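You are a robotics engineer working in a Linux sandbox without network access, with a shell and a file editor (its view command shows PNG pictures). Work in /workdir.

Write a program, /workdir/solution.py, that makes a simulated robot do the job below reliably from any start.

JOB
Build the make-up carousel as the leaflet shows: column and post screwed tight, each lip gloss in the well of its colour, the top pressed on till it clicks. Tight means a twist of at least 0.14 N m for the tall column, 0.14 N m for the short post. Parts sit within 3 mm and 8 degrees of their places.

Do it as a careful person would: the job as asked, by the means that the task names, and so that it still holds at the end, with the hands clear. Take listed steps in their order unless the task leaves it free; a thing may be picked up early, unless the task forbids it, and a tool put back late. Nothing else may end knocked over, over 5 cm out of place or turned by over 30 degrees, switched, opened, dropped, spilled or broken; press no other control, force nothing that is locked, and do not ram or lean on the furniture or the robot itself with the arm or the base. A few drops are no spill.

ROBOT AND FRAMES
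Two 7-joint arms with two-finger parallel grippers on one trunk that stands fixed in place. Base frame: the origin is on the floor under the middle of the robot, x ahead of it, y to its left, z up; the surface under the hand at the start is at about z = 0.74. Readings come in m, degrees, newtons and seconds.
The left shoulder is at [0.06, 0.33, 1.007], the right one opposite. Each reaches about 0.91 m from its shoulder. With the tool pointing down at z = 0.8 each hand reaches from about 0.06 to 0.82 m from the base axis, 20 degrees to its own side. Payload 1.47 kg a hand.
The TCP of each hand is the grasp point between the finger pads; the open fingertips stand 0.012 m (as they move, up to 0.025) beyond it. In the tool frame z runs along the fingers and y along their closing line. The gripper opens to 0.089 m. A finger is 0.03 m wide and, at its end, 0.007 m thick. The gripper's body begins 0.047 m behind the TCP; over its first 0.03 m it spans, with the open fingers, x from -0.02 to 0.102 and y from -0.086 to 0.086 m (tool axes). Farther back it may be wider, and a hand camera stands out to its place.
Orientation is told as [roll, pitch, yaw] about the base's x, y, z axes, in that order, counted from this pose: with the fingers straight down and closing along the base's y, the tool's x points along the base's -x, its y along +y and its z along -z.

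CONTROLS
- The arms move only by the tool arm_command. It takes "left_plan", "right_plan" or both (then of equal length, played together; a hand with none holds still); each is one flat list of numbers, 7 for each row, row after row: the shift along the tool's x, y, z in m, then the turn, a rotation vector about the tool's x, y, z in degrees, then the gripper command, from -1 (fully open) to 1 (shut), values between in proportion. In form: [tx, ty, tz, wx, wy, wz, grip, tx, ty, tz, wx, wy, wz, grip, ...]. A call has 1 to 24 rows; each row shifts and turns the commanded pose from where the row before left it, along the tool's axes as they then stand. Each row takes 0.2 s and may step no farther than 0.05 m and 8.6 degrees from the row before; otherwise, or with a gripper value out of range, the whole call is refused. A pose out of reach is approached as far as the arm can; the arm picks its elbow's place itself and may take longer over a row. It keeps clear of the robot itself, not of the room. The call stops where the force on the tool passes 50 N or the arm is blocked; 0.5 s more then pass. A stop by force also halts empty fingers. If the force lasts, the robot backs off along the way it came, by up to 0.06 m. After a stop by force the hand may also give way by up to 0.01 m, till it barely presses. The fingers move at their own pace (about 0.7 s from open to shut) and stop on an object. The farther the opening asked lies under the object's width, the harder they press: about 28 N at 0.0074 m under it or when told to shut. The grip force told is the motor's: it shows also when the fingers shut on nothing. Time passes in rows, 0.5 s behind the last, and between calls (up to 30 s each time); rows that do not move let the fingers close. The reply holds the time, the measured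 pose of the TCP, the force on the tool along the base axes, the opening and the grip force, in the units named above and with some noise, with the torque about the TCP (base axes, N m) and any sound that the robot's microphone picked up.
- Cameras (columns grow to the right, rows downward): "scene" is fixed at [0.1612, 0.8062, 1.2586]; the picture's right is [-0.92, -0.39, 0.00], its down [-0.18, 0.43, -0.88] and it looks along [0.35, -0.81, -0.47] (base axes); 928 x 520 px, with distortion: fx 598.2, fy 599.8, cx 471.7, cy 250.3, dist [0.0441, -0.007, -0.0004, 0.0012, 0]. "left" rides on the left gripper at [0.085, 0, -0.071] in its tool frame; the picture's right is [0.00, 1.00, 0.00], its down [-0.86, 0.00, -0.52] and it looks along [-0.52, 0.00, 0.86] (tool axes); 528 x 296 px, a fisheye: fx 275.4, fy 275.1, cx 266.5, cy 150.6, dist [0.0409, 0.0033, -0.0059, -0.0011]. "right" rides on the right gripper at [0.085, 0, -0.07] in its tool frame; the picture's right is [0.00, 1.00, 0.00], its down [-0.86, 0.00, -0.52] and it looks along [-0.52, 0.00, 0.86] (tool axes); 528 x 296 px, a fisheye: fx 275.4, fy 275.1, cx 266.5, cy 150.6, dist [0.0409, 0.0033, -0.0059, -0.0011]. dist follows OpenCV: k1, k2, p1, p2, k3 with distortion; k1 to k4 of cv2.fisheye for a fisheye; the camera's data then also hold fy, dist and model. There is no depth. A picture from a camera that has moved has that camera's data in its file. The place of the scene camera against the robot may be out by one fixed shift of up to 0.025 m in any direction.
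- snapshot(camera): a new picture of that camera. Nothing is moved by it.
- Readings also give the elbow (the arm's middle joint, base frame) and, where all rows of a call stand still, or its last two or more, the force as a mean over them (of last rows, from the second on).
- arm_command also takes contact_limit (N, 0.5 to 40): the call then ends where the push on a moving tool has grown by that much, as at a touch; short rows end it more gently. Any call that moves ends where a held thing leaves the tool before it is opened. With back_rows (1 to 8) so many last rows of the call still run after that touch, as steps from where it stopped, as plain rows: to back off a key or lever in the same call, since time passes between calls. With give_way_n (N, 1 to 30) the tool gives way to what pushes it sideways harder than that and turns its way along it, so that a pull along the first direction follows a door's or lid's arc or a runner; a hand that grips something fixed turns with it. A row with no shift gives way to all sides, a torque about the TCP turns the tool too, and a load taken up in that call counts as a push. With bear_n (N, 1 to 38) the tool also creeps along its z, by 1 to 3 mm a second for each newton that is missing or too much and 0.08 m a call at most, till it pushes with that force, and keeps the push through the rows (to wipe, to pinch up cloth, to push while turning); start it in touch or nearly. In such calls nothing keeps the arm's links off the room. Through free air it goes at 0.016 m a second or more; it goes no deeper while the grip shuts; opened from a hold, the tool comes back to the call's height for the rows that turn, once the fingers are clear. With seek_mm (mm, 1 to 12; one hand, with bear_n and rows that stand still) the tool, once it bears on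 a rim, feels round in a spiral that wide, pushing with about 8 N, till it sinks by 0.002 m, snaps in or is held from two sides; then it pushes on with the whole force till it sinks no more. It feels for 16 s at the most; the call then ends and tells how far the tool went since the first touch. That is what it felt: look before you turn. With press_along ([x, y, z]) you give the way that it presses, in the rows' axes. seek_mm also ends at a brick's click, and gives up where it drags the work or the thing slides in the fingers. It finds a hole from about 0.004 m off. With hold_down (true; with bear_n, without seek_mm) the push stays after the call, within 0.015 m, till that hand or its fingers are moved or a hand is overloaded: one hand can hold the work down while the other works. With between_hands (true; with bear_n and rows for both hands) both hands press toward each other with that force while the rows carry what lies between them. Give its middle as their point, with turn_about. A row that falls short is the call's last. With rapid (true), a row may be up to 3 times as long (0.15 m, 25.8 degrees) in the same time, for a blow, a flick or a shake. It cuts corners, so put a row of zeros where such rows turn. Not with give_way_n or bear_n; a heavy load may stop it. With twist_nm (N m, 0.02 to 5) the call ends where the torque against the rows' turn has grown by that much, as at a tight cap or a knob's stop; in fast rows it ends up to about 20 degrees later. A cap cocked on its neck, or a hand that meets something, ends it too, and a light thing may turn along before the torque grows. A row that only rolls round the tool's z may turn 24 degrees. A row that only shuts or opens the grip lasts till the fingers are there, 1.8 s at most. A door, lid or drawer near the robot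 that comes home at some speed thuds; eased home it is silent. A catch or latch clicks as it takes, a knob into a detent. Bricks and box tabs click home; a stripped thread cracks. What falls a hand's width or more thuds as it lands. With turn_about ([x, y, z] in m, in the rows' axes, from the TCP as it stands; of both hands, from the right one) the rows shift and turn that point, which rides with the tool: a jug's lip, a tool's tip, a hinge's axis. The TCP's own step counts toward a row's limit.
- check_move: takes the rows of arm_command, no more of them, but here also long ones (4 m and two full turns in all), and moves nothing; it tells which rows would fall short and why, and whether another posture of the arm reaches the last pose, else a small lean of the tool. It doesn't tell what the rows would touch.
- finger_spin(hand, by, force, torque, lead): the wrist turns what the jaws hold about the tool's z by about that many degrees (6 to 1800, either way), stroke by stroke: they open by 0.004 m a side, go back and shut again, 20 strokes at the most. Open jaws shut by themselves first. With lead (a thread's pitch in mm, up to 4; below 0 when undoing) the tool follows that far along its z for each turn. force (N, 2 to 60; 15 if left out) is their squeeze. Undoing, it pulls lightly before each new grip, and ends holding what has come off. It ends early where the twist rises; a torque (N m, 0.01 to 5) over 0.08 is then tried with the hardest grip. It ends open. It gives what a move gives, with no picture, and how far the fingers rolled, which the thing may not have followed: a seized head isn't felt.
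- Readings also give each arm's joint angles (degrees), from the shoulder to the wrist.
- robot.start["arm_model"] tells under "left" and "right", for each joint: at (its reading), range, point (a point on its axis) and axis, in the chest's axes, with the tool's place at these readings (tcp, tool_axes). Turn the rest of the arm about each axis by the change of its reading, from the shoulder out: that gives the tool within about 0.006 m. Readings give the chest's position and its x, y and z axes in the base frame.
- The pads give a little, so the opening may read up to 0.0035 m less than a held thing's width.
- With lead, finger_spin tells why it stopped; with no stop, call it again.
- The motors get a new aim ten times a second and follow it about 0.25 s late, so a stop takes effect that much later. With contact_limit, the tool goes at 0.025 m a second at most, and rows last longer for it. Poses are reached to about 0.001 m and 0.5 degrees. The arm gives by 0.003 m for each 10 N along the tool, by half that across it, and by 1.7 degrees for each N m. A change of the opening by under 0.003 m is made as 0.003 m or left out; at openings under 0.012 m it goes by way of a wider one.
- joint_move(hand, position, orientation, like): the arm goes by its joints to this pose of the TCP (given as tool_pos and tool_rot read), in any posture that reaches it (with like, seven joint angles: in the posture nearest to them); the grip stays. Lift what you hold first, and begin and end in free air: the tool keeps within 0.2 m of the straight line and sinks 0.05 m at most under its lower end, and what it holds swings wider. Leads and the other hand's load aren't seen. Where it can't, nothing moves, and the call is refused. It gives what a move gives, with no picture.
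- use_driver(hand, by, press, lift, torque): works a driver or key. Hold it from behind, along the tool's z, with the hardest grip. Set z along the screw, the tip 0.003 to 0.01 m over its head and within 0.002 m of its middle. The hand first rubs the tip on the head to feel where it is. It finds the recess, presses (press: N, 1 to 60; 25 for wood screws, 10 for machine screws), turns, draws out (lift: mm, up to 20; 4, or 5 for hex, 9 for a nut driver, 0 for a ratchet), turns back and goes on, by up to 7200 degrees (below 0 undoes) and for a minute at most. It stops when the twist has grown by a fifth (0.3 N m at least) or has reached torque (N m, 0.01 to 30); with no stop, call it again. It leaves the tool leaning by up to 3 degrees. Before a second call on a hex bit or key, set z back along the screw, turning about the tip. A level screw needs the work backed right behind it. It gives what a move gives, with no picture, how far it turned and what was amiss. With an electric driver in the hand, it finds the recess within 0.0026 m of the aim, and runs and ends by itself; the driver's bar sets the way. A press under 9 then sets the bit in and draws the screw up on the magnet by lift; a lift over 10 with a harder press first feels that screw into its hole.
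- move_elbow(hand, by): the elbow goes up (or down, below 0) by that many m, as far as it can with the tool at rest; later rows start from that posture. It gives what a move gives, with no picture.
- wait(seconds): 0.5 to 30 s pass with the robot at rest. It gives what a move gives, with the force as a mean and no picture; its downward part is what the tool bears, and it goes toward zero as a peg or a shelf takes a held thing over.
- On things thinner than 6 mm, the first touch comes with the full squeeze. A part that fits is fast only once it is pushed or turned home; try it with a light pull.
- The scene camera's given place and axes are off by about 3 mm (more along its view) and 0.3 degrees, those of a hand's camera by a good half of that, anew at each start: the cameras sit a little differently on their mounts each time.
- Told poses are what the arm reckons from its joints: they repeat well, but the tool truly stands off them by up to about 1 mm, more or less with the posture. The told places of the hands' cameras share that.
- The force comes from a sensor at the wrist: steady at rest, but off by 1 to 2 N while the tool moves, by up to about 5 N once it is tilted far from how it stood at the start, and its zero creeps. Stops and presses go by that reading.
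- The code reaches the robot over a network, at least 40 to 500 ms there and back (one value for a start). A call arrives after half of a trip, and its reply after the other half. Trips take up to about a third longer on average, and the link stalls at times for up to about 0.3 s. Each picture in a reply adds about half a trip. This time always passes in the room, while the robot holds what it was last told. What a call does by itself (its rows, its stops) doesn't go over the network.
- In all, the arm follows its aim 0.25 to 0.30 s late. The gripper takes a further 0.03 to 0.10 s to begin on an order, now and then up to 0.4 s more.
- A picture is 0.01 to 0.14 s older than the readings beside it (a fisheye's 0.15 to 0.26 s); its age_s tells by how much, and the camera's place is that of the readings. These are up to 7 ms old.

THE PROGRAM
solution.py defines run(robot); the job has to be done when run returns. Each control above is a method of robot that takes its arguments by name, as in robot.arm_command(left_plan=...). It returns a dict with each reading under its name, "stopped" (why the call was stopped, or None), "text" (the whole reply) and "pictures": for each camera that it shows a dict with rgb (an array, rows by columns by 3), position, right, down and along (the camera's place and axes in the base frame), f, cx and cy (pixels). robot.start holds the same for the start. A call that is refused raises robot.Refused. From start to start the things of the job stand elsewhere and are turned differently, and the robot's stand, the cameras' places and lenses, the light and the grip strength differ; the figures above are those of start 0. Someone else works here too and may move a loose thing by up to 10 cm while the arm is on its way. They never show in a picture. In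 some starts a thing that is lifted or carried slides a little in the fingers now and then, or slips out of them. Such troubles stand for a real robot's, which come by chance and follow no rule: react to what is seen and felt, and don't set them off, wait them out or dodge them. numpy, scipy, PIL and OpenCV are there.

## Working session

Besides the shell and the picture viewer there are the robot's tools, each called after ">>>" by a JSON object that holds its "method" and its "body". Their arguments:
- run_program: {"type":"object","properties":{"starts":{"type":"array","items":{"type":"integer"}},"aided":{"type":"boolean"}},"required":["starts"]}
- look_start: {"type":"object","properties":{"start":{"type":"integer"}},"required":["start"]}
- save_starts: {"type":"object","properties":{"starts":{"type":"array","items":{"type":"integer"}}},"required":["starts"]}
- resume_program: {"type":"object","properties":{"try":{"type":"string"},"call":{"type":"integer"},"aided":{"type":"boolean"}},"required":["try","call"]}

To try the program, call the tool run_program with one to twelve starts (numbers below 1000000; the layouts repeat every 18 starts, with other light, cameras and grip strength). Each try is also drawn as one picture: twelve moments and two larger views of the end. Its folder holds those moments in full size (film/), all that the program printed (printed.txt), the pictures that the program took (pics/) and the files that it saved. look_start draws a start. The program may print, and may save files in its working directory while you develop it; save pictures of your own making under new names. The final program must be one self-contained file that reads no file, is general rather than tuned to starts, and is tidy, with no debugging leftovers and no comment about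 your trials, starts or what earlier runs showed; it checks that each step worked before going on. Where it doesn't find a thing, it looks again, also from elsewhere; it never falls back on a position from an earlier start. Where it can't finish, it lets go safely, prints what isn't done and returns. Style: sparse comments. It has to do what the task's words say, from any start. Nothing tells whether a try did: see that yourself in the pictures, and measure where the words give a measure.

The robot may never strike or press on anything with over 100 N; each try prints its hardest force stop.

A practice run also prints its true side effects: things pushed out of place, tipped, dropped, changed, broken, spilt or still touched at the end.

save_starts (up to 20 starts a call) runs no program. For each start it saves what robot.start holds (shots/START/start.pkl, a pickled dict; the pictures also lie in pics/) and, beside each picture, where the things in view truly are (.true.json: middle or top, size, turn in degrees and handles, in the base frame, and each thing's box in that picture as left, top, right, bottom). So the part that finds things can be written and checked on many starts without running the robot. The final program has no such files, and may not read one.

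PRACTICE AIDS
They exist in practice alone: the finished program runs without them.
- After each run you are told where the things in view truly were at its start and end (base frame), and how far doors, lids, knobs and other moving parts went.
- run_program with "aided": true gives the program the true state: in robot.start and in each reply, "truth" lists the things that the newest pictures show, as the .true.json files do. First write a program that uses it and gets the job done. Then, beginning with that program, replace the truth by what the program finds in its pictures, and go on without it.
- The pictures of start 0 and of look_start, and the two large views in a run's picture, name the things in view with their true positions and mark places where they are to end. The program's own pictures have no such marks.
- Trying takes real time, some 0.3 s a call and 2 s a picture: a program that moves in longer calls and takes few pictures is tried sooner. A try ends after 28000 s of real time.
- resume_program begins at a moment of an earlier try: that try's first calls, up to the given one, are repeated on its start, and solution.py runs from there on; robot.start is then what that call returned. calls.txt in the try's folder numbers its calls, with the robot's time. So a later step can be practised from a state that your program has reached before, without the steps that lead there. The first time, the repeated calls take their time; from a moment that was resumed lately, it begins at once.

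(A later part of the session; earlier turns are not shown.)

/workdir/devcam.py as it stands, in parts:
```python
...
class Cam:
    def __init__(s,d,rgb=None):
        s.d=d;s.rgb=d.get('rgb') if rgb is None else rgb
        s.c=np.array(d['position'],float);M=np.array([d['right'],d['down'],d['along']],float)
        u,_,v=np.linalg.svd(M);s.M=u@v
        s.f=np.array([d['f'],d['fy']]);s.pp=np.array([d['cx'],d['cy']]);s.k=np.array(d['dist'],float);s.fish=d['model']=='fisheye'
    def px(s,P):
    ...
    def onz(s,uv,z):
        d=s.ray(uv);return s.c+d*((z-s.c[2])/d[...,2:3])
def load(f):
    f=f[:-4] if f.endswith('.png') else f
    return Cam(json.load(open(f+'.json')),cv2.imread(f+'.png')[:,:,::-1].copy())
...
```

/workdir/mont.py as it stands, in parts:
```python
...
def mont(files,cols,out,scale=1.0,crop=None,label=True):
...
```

View /workdir/v/a.png

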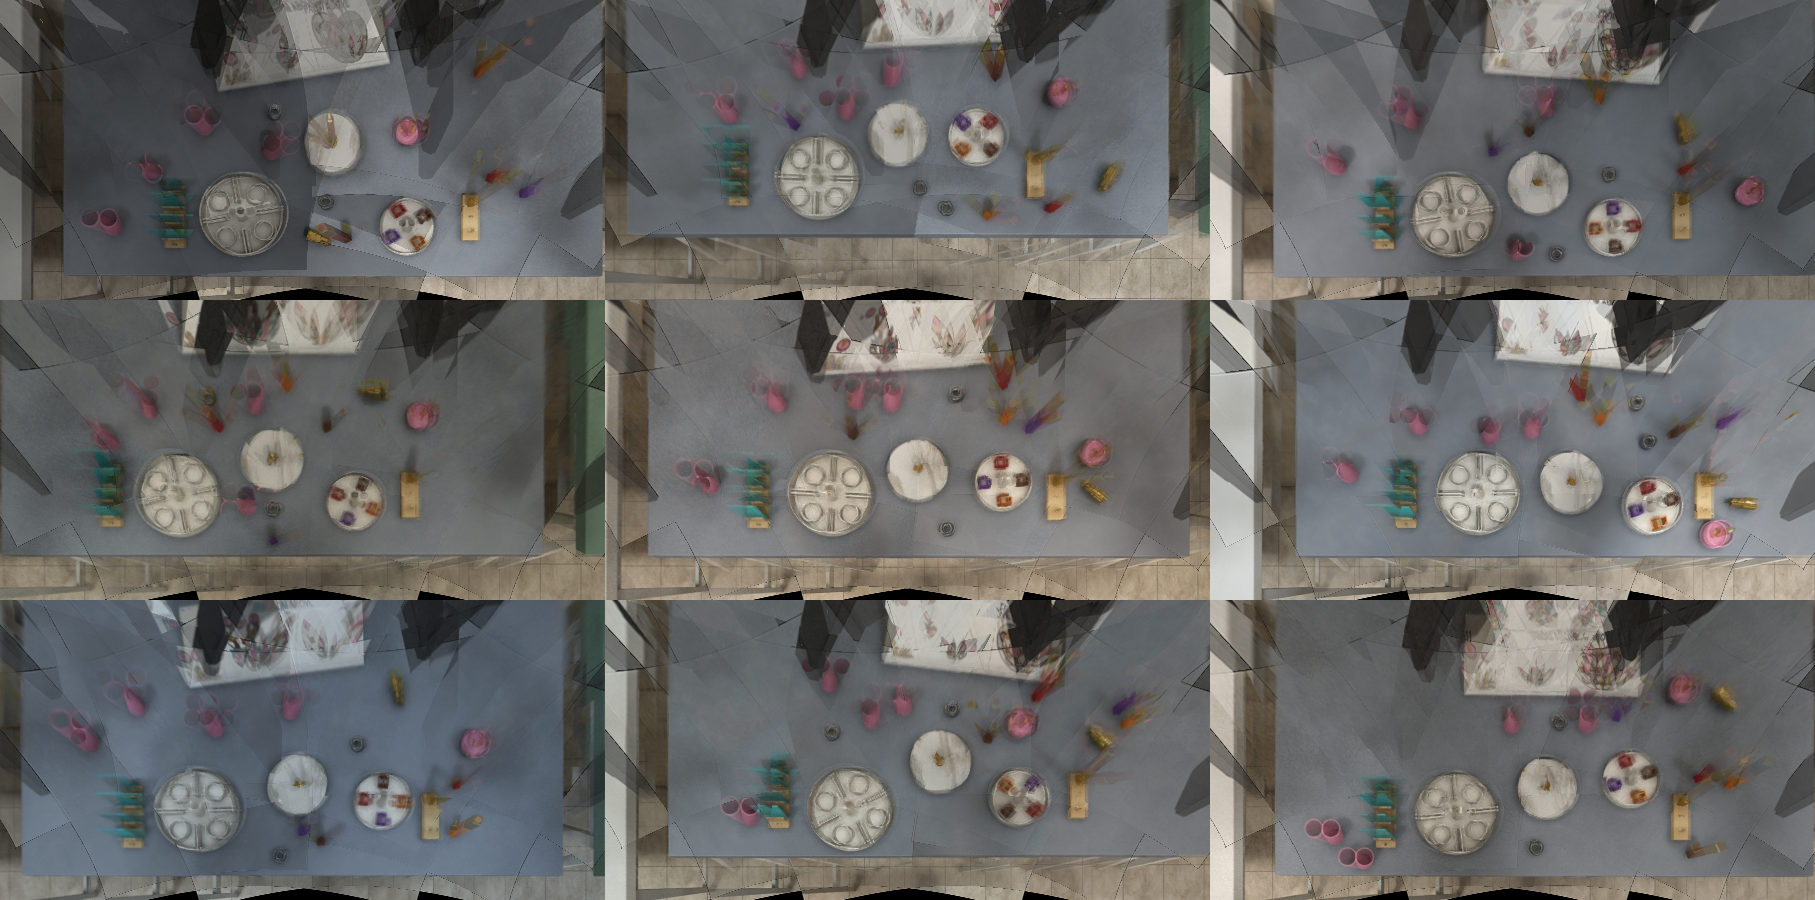

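View /workdir/v/b.png

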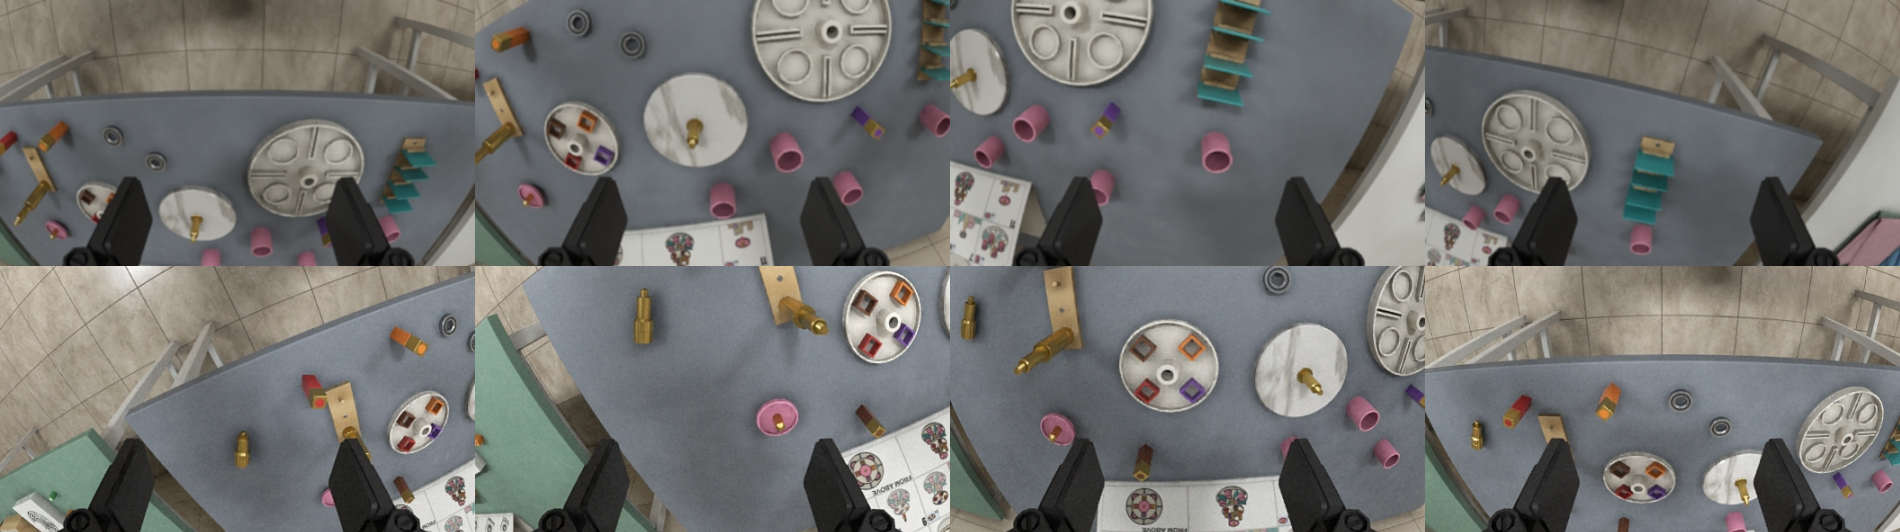

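```bash
cd /workdir; cat > col.py <<'E'
from devcam import *
import glob
def norm(c):
    X,Y=np.meshgrid(np.arange(.45,.8,.01),np.arange(-.55,.5,.01));uv=c.px(np.stack([X,Y,X*0+.74],-1)).reshape(-1,2)
    uv=uv[(uv[:,0]>0)&(uv[:,0]<527)&(uv[:,1]>0)&(uv[:,1]<190)].astype(int)
    s=cv2.blur(c.rgb,(3,3))[uv[:,1],uv[:,0]].astype(float)
    m=np.median(s,0);s=s[np.abs(np.log((s+3)/(m+3))).max(1)<.3];m=np.median(s,0)
    return c.rgb.astype(np.float32)*(np.array([.40,.425,.46])/m).astype(np.float32),m
H=np.zeros((500,1500,3),np.uint8);H2=np.zeros((500,1500,3),np.uint8)
for i in range(9):
    ms=[]
    for f in sorted(glob.glob(f'runs/005_start{i}/pics/0*.png'))[3:]:
        c=load(f);im,m=norm(c);ms.append(m.astype(int))
        im=cv2.GaussianBlur(im,(0,0),.7)
        g=np.hypot(cv2.Sobel(im,-1,1,0),cv2.Sobel(im,-1,0,1)).max(-1)
        hsv=cv2.cvtColor(im,cv2.COLOR_RGB2HSV)
        V,U=np.mgrid[:296,:528];P=c.onz(np.stack([U,V],-1),.76)
        ok=(g<.25)&(P[...,0]>.45)&(P[...,0]<.78)&(abs(P[...,1])<.5)&(hsv[...,2]>.12)
        h,s,v=hsv[ok].T;h=(h+200)%360
        col=np.clip(im[ok][:,::-1]*300,0,255)
        H[np.clip(499-s*499,0,499).astype(int),np.clip((h-90)*7,0,1499).astype(int)]=col
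        k=s>.3;H2[np.clip(499-v*450,0,499).astype(int)[k],np.clip((h-90)*7,0,1499).astype(int)[k]]=col[k]
    print(i,*ms[1:7:2])
for a in range(-110,110,10):
    for I in(H,H2): cv2.putText(I,str(a),((a+110)*7,12),0,.4,(255,255,255));cv2.line(I,((a+110)*7,0),((a+110)*7,500),(50,50,50))
for k in range(10): cv2.line(H,(0,k*50),(1500,k*50),(50,50,50));cv2.line(H2,(0,499-k*45),(1500,499-k*45),(50,50,50))
cv2.imwrite('v/a.png',np.vstack([H,H2]))
E
python3 col.py
```

```text
0 [65 68 71] [61 63 66] [108 113 118]
1 [ 97 101 104] [94 98 99] [119 124 131]
2 [117 118 122] [108 109 108] [ 90  95 100]
3 [88 92 92] [94 97 96] [99 99 98]
4 [116 116 117] [119 117 114] [112 110 108]
5 [106 110 116] [115 120 126] [126 130 134]
6 [ 94 104 117] [ 81  91 100] [ 93 106 122]
7 [ 99 104 108] [104 110 112] [ 99 100 101]
8 [92 92 93] [107 107 107] [113 115 117]
```

View /workdir/v/a.png

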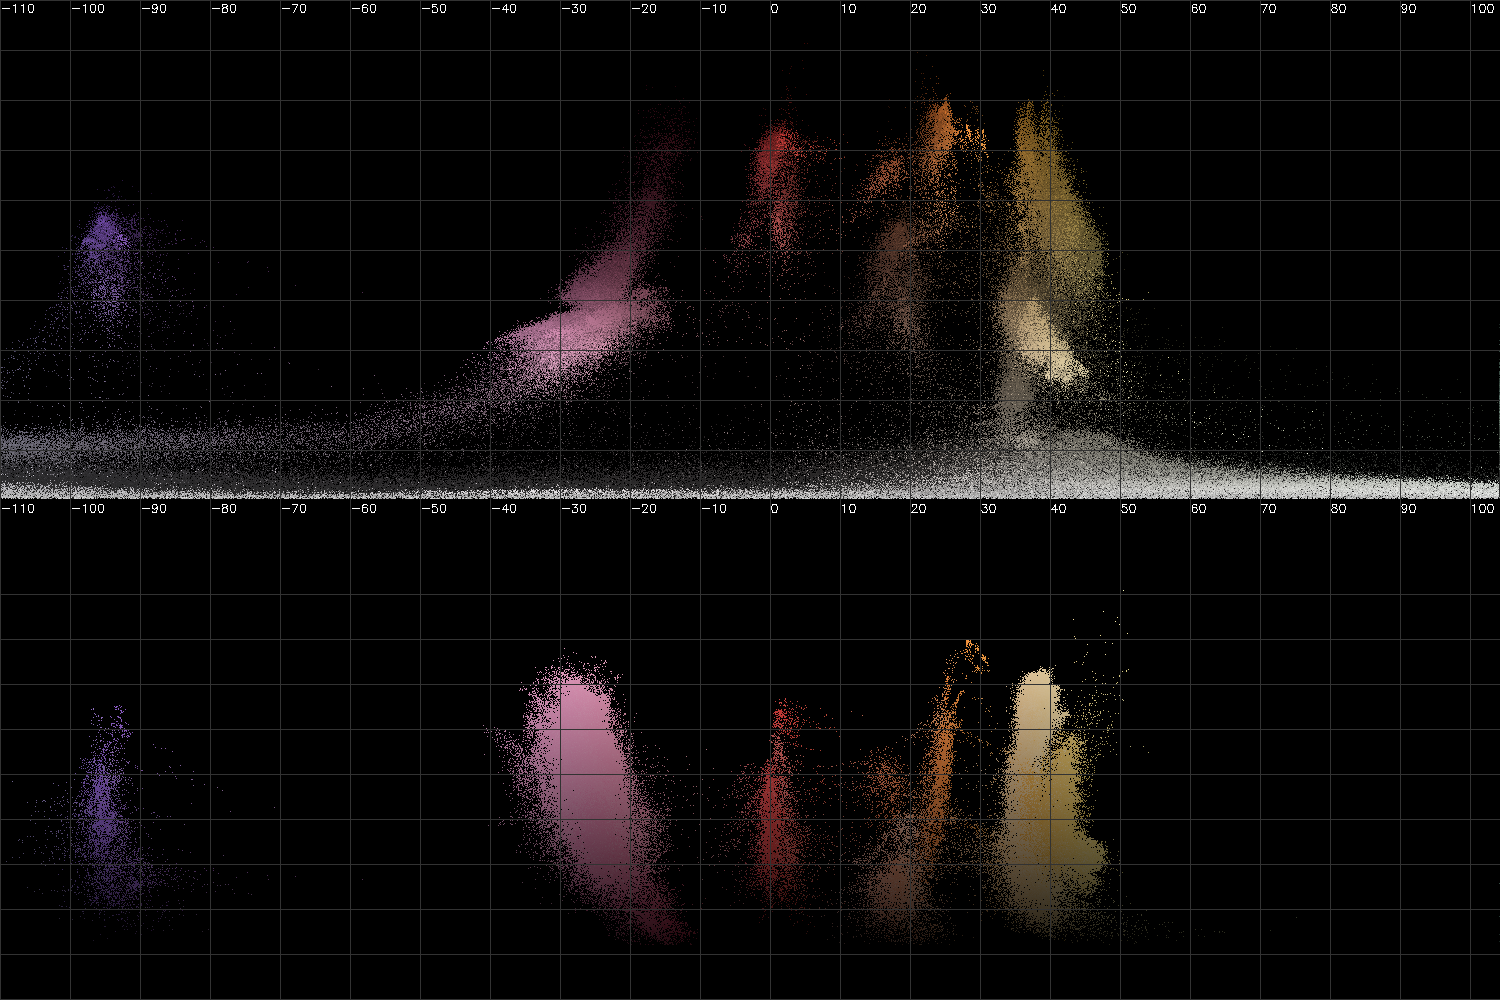

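```bash
cd /workdir
cat > src/1_see.py <<'E'
"""Builds the make-up carousel with two arms, guided by the hand cameras and by touch."""
import itertools

import cv2
import numpy as np
from scipy import ndimage
from scipy.spatial.transform import Rotation

MM = 0.001
TABLE = 0.74
UP = np.array([0.0, 0.0, 1.0])
DOWN = np.diag([-1.0, 1.0, -1.0])


# ---------------------------------------------------------------- geometry

def pose(x=0.0, y=0.0, z=0.0, roll=0.0, pitch=0.0, yaw=0.0):
    T = np.eye(4)
    T[:3, :3] = Rotation.from_euler("xyz", [roll, pitch, yaw], degrees=True).as_matrix()
    T[:3, 3] = x, y, z
    return T


def moved(T, x=0.0, y=0.0, z=0.0):
    return pose(x, y, z) @ T


def turned(T, yaw):
    out = pose(yaw=yaw) @ T
    out[:3, 3] = T[:3, 3]
    return out


def twist(v):
    T = pose(*v[:3])
    T[:3, :3] = Rotation.from_rotvec(v[3:]).as_matrix()
    return T


def apply(T, points):
    return np.asarray(points) @ T[:3, :3].T + T[:3, 3]


def inv(T):
    return np.linalg.inv(T)


def norm(v):
    return np.linalg.norm(v, axis=-1)


def wrap(angle, period=360.0):
    return (angle + period / 2) % period - period / 2


def bearing(v):
    return np.degrees(np.arctan2(v[1], v[0]))


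def between(a, b):
    return np.degrees(np.arccos(np.clip(a @ b / (norm(a) * norm(b)), -1, 1)))


def ring_of(r, n=40):
    a = np.arange(n) * 2 * np.pi / n
    return r * np.stack([np.cos(a), np.sin(a)], 1)


def box_of(hx, hy):
    return np.array([[hx, hy], [-hx, hy], [-hx, -hy], [hx, -hy]], float)


def placed(outline, radius, yaw):
    return (outline + [radius, 0]) @ pose(yaw=yaw)[:2, :2].T


# ---------------------------------------------------------------- the parts

# Each channel is a mix of red, green and blue that is high on a face of that colour.
CHANNELS = {"light": (.33, .34, .33), "brass": (.6, .4, -1), "pink": (.8, -1, .2), "teal": (-1, .6, .4),
            "red": (1, -.5, -.5), "orange": (1, 0, -1), "brown": (1.4, -.4, -1), "purple": (.3, -1, .7)}
# Ranges of hue, saturation and value.
COLOURS = {"purple": (-115, -70, .28, 1, .1, 2), "pink": (-48, -10, .2, 1, .08, 2), "red": (-9, 9, .42, 1, .12, 2),
           "brown": (9, 27, .25, .62, .1, .45), "orange": (19, 31, .6, 1, .26, 2), "brass": (31, 56, .42, 1, .12, 2),
           "teal": (-200, -160, .3, 1, .1, 2), "light": (-200, 160, 0, .22, .54, 2)}
GLOSSES = ("red", "orange", "brown", "purple")


class Shape:
    """Prisms and the edges that a camera can see of them, in mm over the middle of the base."""

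    def __init__(self, period=None):
        self.period = period
        self.solids, self.hulls, self.edges = [], [], np.zeros((0, 14))

    def edge(self, a, b, left, right, colour, solid=-1):
        a, b = np.array(a) * MM, np.array(b) * MM
        n = max(1, round(norm(b - a) / 0.002))
        points = a + np.outer((np.arange(n) + 0.5) / n, b - a)
        rest = np.r_[(b - a) / norm(b - a), left, right, list(CHANNELS).index(colour), solid]
        self.edges = np.r_[self.edges, np.c_[points, np.tile(rest, (n, 1))]]

    def rim(self, outline, z, hole=False):
        """The border of a light face that looks up."""
        outline = outline[::-1] if hole else outline
        for a, b in zip(outline, np.roll(outline, -1, 0)):
            self.edge([*a, z], [*b, z], UP, 0 * UP, "light")
        return self

    def solid(self, outline, z0, z1, colour=None):
        corners = np.array([[*p, z] for z in (z0, z1) for p in outline]) * MM
        self.solids.append(corners)
        if colour:
            ahead = np.roll(outline, -1, 0)
            sides = np.c_[(ahead - outline)[:, ::-1] * [1, -1], np.zeros(len(outline))]
            for a, b, side, before in zip(outline, ahead, sides, np.roll(sides, 1, 0)):
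                self.edge([*a, z1], [*b, z1], UP, side, colour, len(self.hulls))
                self.edge([*a, z0], [*b, z0], side, -UP, colour, len(self.hulls))
                self.edge([*a, z0], [*a, z1], before, side, colour, len(self.hulls))
            self.hulls.append((corners, colour))
        return self

    def rods(self, colour, *steps):
        for r, z0, z1 in steps:
            self.solid(ring_of(r, 24 if r < 15 else 48), z0, z1, colour)
        return self

    @property
    def corners(self):
        return np.vstack(self.solids)

    @property
    def height(self):
        return self.corners[:, 2].max()

    @property
    def radius(self):
        return norm(self.corners[:, :2]).max()


SEAT_R, SLOT_R, WELL_R = 62.0, 64.0, 42.0
HUB_H = 28.3


def deck(outer, rim_height):
    shape = Shape(90).solid(ring_of(outer), 0, rim_height).solid(ring_of(13.3), 0, HUB_H)
    shape.rim(ring_of(outer, 120), rim_height).rim(ring_of(outer - 3, 120), rim_height, hole=True)
    return shape.rim(ring_of(13.3), HUB_H).rim(ring_of(8, 30), HUB_H, hole=True)


def large_deck():
    shape = deck(95, 18)
    for yaw in range(0, 360, 90):
        shape.rim(placed(ring_of(23.5), SEAT_R, yaw + 45), 12)
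        shape.rim(placed(ring_of(20.45), SEAT_R, yaw + 45), 12, hole=True)
        for side in (-3.6, 3.6):
            wall = placed(box_of(25, 1.53) + [0, side], SLOT_R, yaw)
            for a, b in (wall[:2], wall[2:]):
                shape.edge([*a, 14], [*b, 14], UP, 0 * UP, "light")
    return shape


def small_deck(colours=()):
    shape = deck(65.8, 12)
    for k, colour in enumerate(colours):
        shape.solid(placed(box_of(12.6, 12.6), WELL_R, 90 * k), 4, 17, colour)
    return shape


SHAPES = {
    "foot": Shape().solid(ring_of(72), 0, 12).rim(ring_of(72, 100), 12)
                   .rods("brass", (12, 12, 14.5), (7.5, 14.5, 53.5), (3.7, 53.5, 65.7)),
    "ring": Shape().solid(ring_of(17), 0, 9).rim(ring_of(14.35), 9, hole=True).rim(ring_of(11.05), 9),
    "large deck": large_deck(),
    "small deck": small_deck(),
    "column": Shape().rods("brass", (12.25, 0, 64), (7.5, 64, 102.7), (3.7, 102.7, 115)),
    "post": Shape().rods("brass", (12.25, 0, 27), (8, 27, 55), (4, 55, 63)),
    "divider": Shape(180).solid(box_of(27.5, 1.5), 0, 44, "teal"),
    "pot": Shape().rods("pink", (20, 0, 46)).rim(ring_of(17), 46, hole=True),
    "top": Shape().solid(ring_of(12), 0, 11).rods("pink", (31, 11, 19.7)).rods("brass", (7, 14, 38))
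                  .solid(ring_of(4), 38, 43).rim(ring_of(28, 60), 19.7, hole=True),
    **{colour: Shape(90).solid(box_of(9, 9), 0, 40, colour).solid(box_of(9, 9), 40, 62, "brass") for colour in GLOSSES},
}


# ---------------------------------------------------------------- the hand

def fingertip(opening):
    """How far the fingertips stand beyond the TCP."""
    return np.sqrt(0.055 ** 2 - (opening / 2 - 0.009) ** 2) - 0.0303


def hand_boxes(opening):
    """Lower and upper corners of boxes round the hand in the tool frame; the first six are the fingers."""
    w, tip = opening / 2, fingertip(opening)
    boxes = []
    for half, y0, y1, z0, z1 in ((.015, w, w + .007, tip - .04, tip), (.009, w + .007, w + .013, tip - .04, tip - .011),
                                 (.015, w + .003, w + .036, -.085, tip - .04)):
        boxes += [((-half, y0, z0), (half, y1, z1)), ((-half, -y1, z0), (half, -y0, z1))]
    boxes += [((-.028, -.04, -.09), (.028, .04, -.05)), ((-.04, -.052, -.3), (.04, .052, -.09)),
              ((-.06, -.02, -.127), (-.03, .02, -.087)), ((.072, -.016, -.11), (.111, .016, -.068))]
    return np.array(boxes)


def box_points(box, spacing):
    axes = [np.linspace(a, b, int(np.ceil((b - a) / spacing)) + 1) for a, b in box.T]
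    points = np.stack(np.meshgrid(*axes), -1).reshape(-1, 3)
    return points[((points == box[0]) | (points == box[1])).any(1)]


# ---------------------------------------------------------------- pictures

class Eye:
    """What is known of one hand camera: its colour balance and the error of its mount."""

    def __init__(self):
        self.table_colour = None
        self.mount = np.eye(4)


class View:
    def __init__(self, picture, eye, tool, opening):
        self.eye, self.tool, self.rgb = eye, tool, np.asarray(picture["rgb"], np.float32)
        self.h, self.w = self.rgb.shape[:2]
        self.f, self.centre = np.array([picture["f"], picture["fy"]]), np.array([picture["cx"], picture["cy"]])
        self.dist = np.r_[np.array(picture["dist"])[::-1], 1]
        self.told = pose(*picture["position"])
        self.told[:3, :3] = Rotation.from_matrix(np.array([picture[k] for k in ("right", "down", "along")]).T).as_matrix()
        self.cache = {}
        fingers = [self.cover(apply(tool, box_points(box, 1))) for box in hand_boxes(opening)[:6]]
        self.clear = 1 - cv2.dilate(np.max(fingers, 0), np.ones((7, 7), np.uint8))
        self.clear[:2] = self.clear[-2:] = self.clear[:, :2] = self.clear[:, -2:] = 0

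    @property
    def camera(self):
        return self.told @ self.eye.mount

    def project(self, points):
        camera = self.camera
        q = (points - camera[:3, 3]) @ camera[:3, :3]
        r = np.hypot(q[..., 0], q[..., 1]) + 1e-12
        angle = np.minimum(np.arctan2(r, q[..., 2]), 1.4)
        return q[..., :2] * (angle * np.polyval(self.dist, angle ** 2) / r)[..., None] * self.f + self.centre

    def cover(self, points):
        hull = cv2.convexHull(np.round(self.project(points) * 8).astype(np.int32))
        return cv2.fillConvexPoly(np.zeros((self.h, self.w), np.uint8), hull, 1, shift=3)

    @staticmethod
    def sample(image, uv, border=cv2.BORDER_CONSTANT):
        uv = uv.astype(np.float32)
        if uv.ndim == 2:
            return View.sample(image, uv[None], border)[0] if len(uv) else np.zeros(0)
        return cv2.remap(image, uv[..., 0], uv[..., 1], cv2.INTER_LINEAR, borderMode=border)

    def table_pixels(self):
        x, y = np.meshgrid(np.arange(.45, .8, .01), np.arange(-.55, .5, .01))
        uv = self.project(np.stack([x, y, 0 * x + TABLE], -1))
        return self.sample(cv2.blur(self.rgb, (3, 3)), uv)[self.sample(self.clear, uv) > 0]

    def balanced(self, blur):
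        return cv2.GaussianBlur(self.rgb, (0, 0), blur) * (0.425 / self.eye.table_colour).astype(np.float32)

    def channels(self, blur):
        """All channels, one under the other."""
        if blur not in self.cache:
            mixed = self.balanced(blur) @ np.array(list(CHANNELS.values()), np.float32).T
            self.cache[blur] = np.ascontiguousarray(np.vstack(mixed.transpose(2, 0, 1)))
        return self.cache[blur]

    def mask(self, colour):
        if colour not in self.cache:
            image = self.balanced(0.8)
            if colour == "table":
                mask = (np.ptp(image, axis=2) < 0.02 + 0.09 * image[..., 1]) & (abs(image[..., 1] - 0.38) < 0.2)
            else:
                h, s, v = cv2.split(cv2.cvtColor(image * np.float32([0.94, 1, 1.08]), cv2.COLOR_RGB2HSV))
                h = (h + 200) % 360 - 200
                h0, h1, s0, s1, v0, v1 = COLOURS[colour]
                mask = (h > h0) & (h <= h1) & (s >= s0) & (s <= s1) & (v > v0) & (v < v1)
            self.cache[colour] = mask.astype(np.float32)
        return self.cache[colour]

    def outline(self, shape, T):
        """The shape's visible edges: points, pixels, outward normals, channel offsets and pixels per metre."""
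        E = shape.edges
        sight = apply(inv(T), self.camera[:3, 3]) - E[:, :3]
        side = ((E[:, 6:9] * sight).sum(1) > 0).astype(int) - ((E[:, 9:12] * sight).sum(1) > 0)
        E, side = E[side != 0], side[side != 0]
        points = apply(T, E[:, :3])
        uv = self.project(points)
        J = np.stack([self.project(points + 1e-4 * axis) - uv for axis in np.eye(3)], 2) / 1e-4
        along = np.einsum("nij,nj->ni", J, E[:, 3:6] @ T[:3, :3].T * side[:, None])
        normal = along[:, ::-1] * [-1, 1] / (norm(along)[:, None] + 1e-9)
        keep = self.sample(self.clear, uv) > 0
        for k, (corners, colour) in enumerate(shape.hulls if len(shape.hulls) > 1 else ()):
            hides = [i for i, (other, c) in enumerate(shape.hulls)
                     if i != k and (c == colour or other[-1, 2] < corners[-1, 2])]
            keep &= ~(np.isin(E[:, 13], hides) & (self.sample(self.cover(apply(T, corners)), uv + 2 * normal) > 0))
        return points[keep], uv[keep], normal[keep], np.outer(E[keep, 12], [0, self.h]), J[keep]

    def edges_near(self, uv, normal, channel, reach):
        """How far along each normal the nearest edge lies, and how clear it is."""
        s = np.arange(-reach - 0.75, reach + 0.8, 0.25)
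        line = (uv + channel)[:, None] + s[:, None] * normal[:, None]
        along = normal[:, None, ::-1] * [1, -1]
        profile = sum(self.sample(self.channels(0.6), line + k * along) for k in (-1, 0, 1)) / 3
        fall, s = profile[:, :-6] - profile[:, 6:], s[3:-3]
        peak = np.zeros_like(fall, bool)
        peak[:, 1:-1] = (fall[:, 1:-1] >= fall[:, :-2]) & (fall[:, 1:-1] >= fall[:, 2:])
        merit = np.where(peak, np.sqrt(np.maximum(fall, 0)) * np.exp(-0.4 * (s / reach) ** 2), 0)
        i, rows = np.clip(merit.argmax(1), 1, len(s) - 2), np.arange(len(uv))
        a, b, c = fall[rows, i - 1], fall[rows, i], fall[rows, i + 1]
        offset = s[i] + 0.25 * np.clip((a - c) / (2 * (a - 2 * b + c) - 1e-9), -1, 1)
        return offset, np.clip((b - 0.015) / 0.03, 0, 1) * (merit[rows, i] > 0)


def sweep(shape, T, views, span, step, yaws=(0,)):
    """The best match among all level shifts and the given turns of a pose."""
    ticks = np.arange(-round(span / step), round(span / step) + 1) * step
    shifts = np.array(list(itertools.product(ticks, ticks)))
    best = (-np.inf, T)
    for yaw in yaws:
        trial, score, count = turned(T, yaw), np.zeros(len(shifts)), 10
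        for view in views:
            _, uv, normal, channel, J = view.outline(shape, trial)
            if len(uv):
                gap = float(np.clip(np.round(0.7 * step * np.median(norm(J[:, 0]))), 1, 3))
                image = view.channels(0.7 * gap)
                at = uv + channel + np.einsum("nij,kj->kni", J[:, :, :2], shifts)
                fall = view.sample(image, at - gap * normal) - view.sample(image, at + gap * normal)
                score += np.tanh(fall / 0.08).sum(1)
                count += len(uv)
        if score.max() / count > best[0]:
            best = (score.max() / count, moved(trial, *shifts[score.argmax()]))
    return best[1]


def fit(shape, T, views, sigma, frame=None, reaches=(3, 2, 1.5, 1.5), eye=None):
    """Refines a pose on the edges and tells the share of them that match.

    sigma: how far it may be out, in mm and degrees along and about the axes of frame.
    eye: a camera whose mount is refined as well."""
    frame = pose(*T[:3, 3]) if frame is None else frame
    sigma = np.r_[sigma, [2, 2, 2, .2, .2, .2] if eye else np.zeros(6)] * np.tile([MM] * 3 + [np.pi / 180] * 3, 2)
    prior, total, start, share = 1 / (sigma + 1e-7) ** 2, np.zeros(12), T, 0.0
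    mount = eye.mount if eye else None
    for reach in reaches:
        rows, offsets, weights = [], [], []
        for view in views:
            points, uv, normal, channel, J = view.outline(shape, T)
            if len(uv):
                offset, weight = view.edges_near(uv, normal, channel, reach)
                g = np.einsum("ni,nij->nj", normal, J)
                blocks = [np.c_[g @ F[:3, :3], np.cross(points - F[:3, 3], g) @ F[:3, :3]] for F in (frame, view.camera)]
                rows.append(np.c_[blocks[0], -blocks[1]])
                offsets.append(offset)
                weights.append(weight)
        if sum(map(len, rows)) < 12:
            return T, 0.0
        A, offset, weight = np.vstack(rows), np.concatenate(offsets), np.concatenate(weights)
        step = np.zeros(12)
        for k in range(8):
            robust = 2 * weight / (1 + ((offset - A @ step) / (reach * (1 if k < 2 else 0.3))) ** 2)
            step = np.linalg.solve(A.T @ (A * robust[:, None]) + np.diag(prior), A.T @ (robust * offset) - prior * total)
        total += step
        T = frame @ twist(total[:6]) @ inv(frame) @ start
        if eye:
            eye.mount = mount @ twist(total[6:])
        share = np.mean(weight * (abs(offset - A @ step) < 0.8))
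    return T, share


def painted(shape, T, views):
    """The share of the shape's picture that has the colour it should."""
    good = count = 0
    for view in views:
        covers = [(view.cover(apply(T, corners)), colour) for corners, colour in shape.hulls]
        whole = cv2.erode(np.max([cover for cover, _ in covers], 0), np.ones((3, 3), np.uint8)) * view.clear
        good += (whole * np.max([cover * view.mask(colour) for cover, colour in covers], 0)).sum()
        count += whole.sum()
    return good / max(count, 1)
E
cat > src/2_find.py <<'E'


# ---------------------------------------------------------------- finding things on the table

CELL = 0.0025
ORIGIN = np.array([0.22, -0.80])
GRID = ORIGIN + CELL * np.stack(np.meshgrid(np.arange(320), np.arange(640), indexing="ij"), -1)
LEVEL = (5, 5, 0, 0, 0, 10)
PEG_H = 0.006


class Part:
    def __init__(self, kind, T, score=1.0):
        self.kind, self.T, self.score, self.shape = kind, T, score, SHAPES[kind]
        self.fitted = False

    @property
    def middle(self):
        return apply(self.T, [0, 0, self.shape.height / 2])

    @property
    def upright(self):
        return self.T[2, 2] > 0.9

    def __str__(self):
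        return f"{self.kind} lip gloss" if self.kind in GLOSSES else self.kind


def cells(xy):
    index = np.round((np.asarray(xy)[..., :2] - ORIGIN) / CELL).astype(int)
    return np.clip(index[..., 0], 0, GRID.shape[0] - 1), np.clip(index[..., 1], 0, GRID.shape[1] - 1)


def disc(radius):
    n = int(np.ceil(radius / CELL))
    return (np.hypot(*np.mgrid[-n:n + 1, -n:n + 1]) * CELL <= radius + 1e-9).astype(np.uint8)


def footprint(points):
    hull = cv2.convexHull(np.round((points[:, 1::-1] - ORIGIN[::-1]) / CELL * 8).astype(np.int32))
    return cv2.fillConvexPoly(np.zeros(GRID.shape[:2], np.uint8), hull, 1, shift=3)


def sharpness(view, points):
    sight = view.camera[:3, 3] - points
    return np.maximum(sight[..., 2], 0) / norm(sight) ** 3


def plan_views(views, images, height):
    """Pictures laid out on a level plane, each with the weight of its cells."""
    for view, image in zip(views, images):
        if ("plan", height) not in view.cache:
            points = np.dstack([GRID, np.full(GRID.shape[:2], TABLE + height)])
            uv = view.project(points).astype(np.float32)
            view.cache["plan", height] = uv, np.float32(view.sample(view.clear, uv) * sharpness(view, points))
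        uv, weight = view.cache["plan", height]
        yield view.sample(image, uv), weight


def vote(views, colour, height):
    layers = list(plan_views(views, [view.mask(colour) for view in views], height))
    return sum(mask * weight for mask, weight in layers) / (sum(weight for _, weight in layers) + 0.5)


def peaks(score, apart, least, most):
    found, score = [], score.copy()
    while len(found) < most and score.max() > least:
        found.append(GRID[np.unravel_index(score.argmax(), score.shape)])
        score[norm(GRID - found[-1]) < apart] = -np.inf
    return found


def band(image, r0, r1):
    kernel = disc(r1).astype(np.float32)
    if r0:
        kernel -= np.pad(disc(r0), (len(kernel) - len(disc(r0))) // 2)
    return cv2.filter2D(np.float32(image), -1, kernel / kernel.sum())


def best_views(views, point, count=3):
    point = np.array(point)
    around = point + np.c_[ring_of(0.025, 8), np.zeros(8)]
    merit = [sharpness(view, point) * view.sample(view.clear, view.project(around)).mean() ** 2 for view in views]
    return [views[i] for i in np.argsort(merit)[::-1][:count] if merit[i] > 0.25 * max(merit)]


def candidates(kind, views):
    """Places where the colours suggest a part of this kind."""
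    if kind == "ring":
        layers = list(plan_views(views, [view.balanced(0.6)[..., 1] for view in views], 0.009))
        grey = sum(image * weight ** 2 for image, weight in layers) / (sum(weight ** 2 for _, weight in layers) + 1)
        grey = np.log(grey + 0.05)
        dark = np.minimum(band(grey, 0.0145, 0.0175), band(grey, 0.008, 0.0108)) - band(grey, 0.011, 0.0143)
        return peaks(dark, 0.02, 0.02, 16)
    if kind in ("foot", "large deck", "small deck"):
        light, r = vote(views, "light", 0.012), SHAPES[kind].radius
        return peaks(band(light, r - 0.02, r) + band(light, 0, r) - 2 * band(light, r + 0.004, r + 0.016), 0.06, 0.4, 4)
    colour, r = SHAPES[kind].hulls[0][1], min(SHAPES[kind].radius, 0.02)
    return peaks(band(vote(views, colour, 0.015), 0, r), 0.03, 0.15, 14 if colour in ("pink", "brass") else 6)


def postures(kind, fallen):
    """Resting poses about the part's middle, with the turns to try."""
    shape = SHAPES[kind]
    if kind not in ("post", "divider") or (fallen and kind == "post"):
        yield pose(z=PEG_H if kind == "column" else 0), range(0, 90, 10) if kind in GLOSSES else (0,)
    if fallen and kind == "column":
        yield pose(), (0,)
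    if kind == "post" or (fallen and kind in ("column", "pot", "divider") + GLOSSES):
        rest = pose(0, shape.height / 2, shape.corners[:, 1].max(), roll=90)
        yield rest, range(0, 360, 10)


def well_colours(T, views):
    """The small deck's pose with a well on its x axis, and the wells' colours counted round from there."""
    angles = np.arange(0, 360, 3)
    walls = [np.c_[placed(np.vstack([box_of(11, 11), ring_of(11, 4)]), WELL_R, a), np.full(8, 16)] * MM for a in angles]
    walls = apply(T, np.array(walls))
    votes = np.array([sum(view.sample(view.mask(colour), view.project(walls)).mean(1) for view in views)
                      for colour in GLOSSES]).reshape(4, 4, 30)
    _, first, order = max((sum(votes[c, k, i] for k, c in enumerate(order)), i, order)
                          for order in itertools.permutations(range(4)) for i in range(30))
    return turned(T, angles[first]), [GLOSSES[c] for c in order]


def examine(kind, T, yaws, views, span=0.015):
    """Fits one kind of part near a pose and scores the match."""
    part = Part(kind, T)
    centre = pose(*part.middle[:2], TABLE)
    if len(yaws) > 1:
        trials = [sweep(part.shape, centre @ pose(yaw=yaw) @ inv(centre) @ T, views, span, 0.003) for yaw in yaws]
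        T = max(trials, key=lambda trial: fit(part.shape, trial, views, LEVEL, reaches=(2,))[1]
                * painted(part.shape, trial, views))
    else:
        T = sweep(part.shape, T, views, span, 0.0015)
    if kind == "large deck":
        T = sweep(part.shape, T, views, 0.0015, 0.0015, np.arange(-45, 45, 1.5))
    if kind == "small deck":
        T, part.wells = well_colours(T, views)
        part.shape = small_deck(part.wells)
    part.T, part.score = fit(part.shape, T, views, LEVEL)
    if part.shape.hulls:
        part.score = np.sqrt(part.score * painted(part.shape, part.T, views))
    return part


def detect(kind, views, known, fallen=False):
    """Parts of this kind that aren't among the known ones, the likeliest first."""
    taken = np.zeros(GRID.shape[:2], np.uint8)
    for part in known:
        taken |= footprint(apply(part.T, part.shape.corners))
    found = []
    for x, y in candidates(kind, views):
        near = best_views(views, (x, y, TABLE + 0.02))
        if near and not taken[cells((x, y))]:
            found += [examine(kind, pose(x, y, TABLE) @ rest, yaws, near) for rest, yaws in postures(kind, fallen)]
    distinct = []
    for part in sorted(found, key=lambda part: -part.score):
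        if not taken[cells(part.middle)] and all(norm((part.middle - other.middle)[:2]) > 0.03 for other in distinct):
            distinct.append(part)
    return distinct


def rack_guess(views):
    """Rough poses of the four dividers, which stand side by side."""
    teal = np.min([vote(views, "teal", height) for height in (0.03, 0.04)], 0)
    labels, count = ndimage.label(cv2.morphologyEx(np.uint8(teal > 0.4), cv2.MORPH_CLOSE, disc(0.02)))
    if not count:
        return []
    points = GRID[labels == np.bincount(labels.ravel())[1:].argmax() + 1]
    rack = Shape()
    for k in range(4):
        rack.solid(box_of(27.5, 1.5) + [0, 36 * k - 54], 0, 44, "teal")
    axis = np.linalg.svd(points - points.mean(0), full_matrices=False)[2][0]
    T = pose(*points.mean(0), TABLE + PEG_H, yaw=bearing(axis) + 90)
    near = best_views(views, T[:3, 3], 4)
    T = sweep(rack, T, near, 0.03, 0.003, range(-20, 21, 4))
    return [Part("divider", T @ pose(y=(36 * k - 54) * MM), painted(rack, T, near)) for k in range(4)]


class Table:
    """The table's extent and the height of whatever stands on it besides the parts."""

    def __init__(self, views, parts):
        layers = list(plan_views(views, [view.mask("table") for view in views], 0.0))
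        best = np.max([weight for _, weight in layers], 0)
        bare = np.max([mask * (weight > 0.3 * best) for mask, weight in layers], 0) > 0.6
        mostly = vote(views, "table", 0.0) > 0.6
        labels, _ = ndimage.label(cv2.morphologyEx(np.uint8(mostly), cv2.MORPH_OPEN, disc(0.015)))
        self.top = footprint(GRID[labels == np.bincount(labels.ravel())[1:].argmax() + 1])
        fixed = np.uint8(~bare) * self.top
        for part in parts:
            if part.kind not in ("divider", "column"):
                fixed *= 1 - cv2.dilate(footprint(apply(part.T, part.shape.corners)), disc(0.012))
        fixed = cv2.morphologyEx(cv2.morphologyEx(fixed, cv2.MORPH_OPEN, disc(0.005)), cv2.MORPH_CLOSE, disc(0.01))
        fixed[int(GRID.shape[0] * 0.9):] = 1
        depth = ndimage.distance_transform_edt(fixed) * CELL
        self.fixed = np.float32(fixed * np.clip(1.7 * depth - 0.02, 0.022, 0.25))

    def heights(self, parts):
        heights = self.fixed.copy()
        for part in parts:
            for corners in part.shape.solids:
                corners = apply(part.T, corners)
                heights = np.maximum(heights, footprint(corners) * np.float32(corners[:, 2].max() - TABLE))
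        return heights
E
cat > t_find.py <<'E'
import sys,json,glob,time,pickle
exec(open('src/1_see.py').read()+open('src/2_find.py').read())
def loadview(f,eye,opening=.0888):
    d=json.load(open(f[:-4]+'.json'));d['rgb']=cv2.imread(f)[:,:,::-1]
    C=pose(*d['position']);C[:3,:3]=Rotation.from_matrix(np.array([d['right'],d['down'],d['along']]).T).as_matrix()
    M=pose(.085,0,-.0703);M[:3,:3]=np.array([[0,1,0],[-.8562,0,-.5166],[-.5166,0,.8562]]).T
    return View(d,eye,C@inv(M),opening)
def loadsurvey(d,n=8):
    eyes={h:Eye() for h in('left','right')}
    vs=[loadview(f,eyes[f[:-4].split('_')[-1]]) for f in sorted(glob.glob(d+'/pics/*.png'))[3:3+n]]
    for e in eyes.values(): e.table_colour=np.median(np.vstack([v.table_pixels() for v in vs if v.eye is e]),0)
    return vs
def overlay(v,parts,k=2):
    im=np.clip(v.balanced(.1)*290,0,255).astype(np.uint8)[:,:,::-1];im=cv2.resize(im,None,fx=k,fy=k,interpolation=cv2.INTER_CUBIC)
    im[cv2.resize(v.clear,None,fx=k,fy=k,interpolation=0)==0,0]+=50
    for p in parts:
        for x,y in (v.outline(p.shape,p.T)[1]+.5)*k-.5: cv2.circle(im,(int(x*8),int(y*8)),4,(0,255,0),-1,cv2.LINE_AA,3)
    return im
if __name__=='__main__':
  maps=[]
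  for i in map(int,sys.argv[1:]):
    t=time.time();vs=loadsurvey(f'runs/005_start{i}');known=[]
    tr={tuple(t['centre']):t for c in('scene','left','right') for t in json.load(open(f'shots/{i}/pics/000_{c}.true.json'))['things']}
    s=f'{i}: '
    for kind,n in [('large deck',1),('foot',1),('small deck',1),('column',1),('top',1),('pot',4),*[(c,1) for c in GLOSSES],('post',1),('ring',2),('divider',4)]:
        f=rack_guess(vs) if kind=='divider' else detect(kind,vs,known);known+=f[:n]
        err=[min(norm(np.array(c[:2])-p.middle[:2]) for c in tr) for p in f[:n]] if kind not in('small deck','column','top','post') else [0]
        s+=f'{kind[:5]} {min([p.score for p in f[:n]]+[1]):.2f}/{f[n].score if len(f)>n else 0:.2f}'+(f' ERR{max(err)*1e3:.0f}' if max(err)>.004 else '')+(' MISSING' if len(f)<n else '')+'; '
    print(s,''.join(c[0] for c in known[2].wells),round(time.time()-t))
    tb=Table(vs,known);H=tb.heights(known)
    im=cv2.applyColorMap(np.uint8(np.clip(np.sqrt(H/.25),0,1)*255),cv2.COLORMAP_TURBO);im[tb.top==0]//=2;maps.append(im[::-1,::-1].copy())
    pickle.dump((tb.top,tb.fixed,[(p.kind,p.T) for p in known]),open(f'v/world{i}.pkl','wb'))
  from mont import mont
  mont(maps,3,'v/a.png');mont([overlay(v,known) for v in vs[1:7:4]],2,'v/b.png')
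E
python3 t_find.py 0 1 2 3 4 5 6 7 8
```

```text
0: large 0.60/0.11; foot 0.68/0.00; small 0.56/0.00; colum 0.71/0.22; top 0.87/0.29; pot 0.85/0.00; red 0.64/0.00; orang 0.72/0.00; brown 0.63/0.10; purpl 0.69/0.00; post 0.63/0.28; ring 0.42/0.33 ERR297; divid 0.85/0.00;  rpob 6
1: large 0.73/0.06; foot 0.76/0.00; small 0.58/0.00; colum 0.60/0.29; top 0.74/0.35; pot 0.91/0.00; red 0.60/0.00; orang 0.67/0.00; brown 0.71/0.11; purpl 0.62/0.00; post 0.77/0.37; ring 0.59/0.34 ERR272; divid 0.87/0.00;  pobr 5
2: large 0.54/0.08; foot 0.60/0.00; small 0.53/0.01; colum 0.75/0.27; top 0.83/0.48; pot 0.76/0.42; red 0.56/0.00; orang 0.69/0.00; brown 0.63/0.00; purpl 0.49/0.00; post 0.80/0.29; ring 0.58/0.52; divid 0.78/0.00 ERR4;  pobr 5
3: large 0.55/0.06; foot 0.64/0.00; small 0.50/0.00; colum 0.62/0.25; top 0.75/0.31; pot 0.76/0.00; red 0.61/0.00; orang 0.66/0.00; brown 0.67/0.10; purpl 0.53/0.00; post 0.60/0.35; ring 0.21/0.20 ERR851; divid 0.82/0.00 ERR6;  rpob 5
4: large 0.58/0.08 ERR4; foot 0.59/0.00 ERR5; small 0.55/0.00; colum 0.65/0.19; top 0.81/0.30; pot 0.75/0.17 ERR6; red 0.75/0.00 ERR6; orang 0.61/0.00 ERR5; brown 0.51/0.00 ERR4; purpl 0.58/0.00 ERR5; post 0.66/0.34; ring 0.71/0.33 ERR7; divid 0.86/0.00;  rpob 5
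5: large 0.48/0.07; foot 0.65/0.00 ERR5; small 0.57/0.05; colum 0.69/0.23; top 0.81/0.30; pot 0.76/0.16 ERR5; red 0.68/0.00 ERR6; orang 0.63/0.00; brown 0.57/0.00 ERR6; purpl 0.62/0.00 ERR6; post 0.70/0.33; ring 0.42/0.36 ERR240; divid 0.83/0.00;  rpob 6
6: large 0.56/0.12; foot 0.64/0.00; small 0.55/0.00; colum 0.70/0.21; top 0.81/0.28; pot 0.76/0.00; red 0.64/0.00; orang 0.64/0.00; brown 0.51/0.00; purpl 0.53/0.00; post 0.80/0.29; ring 0.40/0.21 ERR237; divid 0.80/0.00;  rpob 6
7: large 0.63/0.09; foot 0.65/0.00 ERR5; small 0.51/0.00; colum 0.66/0.17; top 0.69/0.29; pot 0.72/0.00 ERR4; red 0.67/0.00; orang 0.69/0.00 ERR5; brown 0.61/0.00 ERR4; purpl 0.67/0.00 ERR6; post 0.59/0.33; ring 0.57/0.53 ERR183; divid 0.84/0.00;  obrp 6
8: large 0.58/0.08; foot 0.68/0.00; small 0.58/0.00; colum 0.64/0.24; top 0.81/0.29; pot 0.79/0.16; red 0.67/0.00; orang 0.62/0.00; brown 0.60/0.24; purpl 0.59/0.00; post 0.75/0.26; ring 0.76/0.37; divid 0.80/0.00;  rpob 6
```

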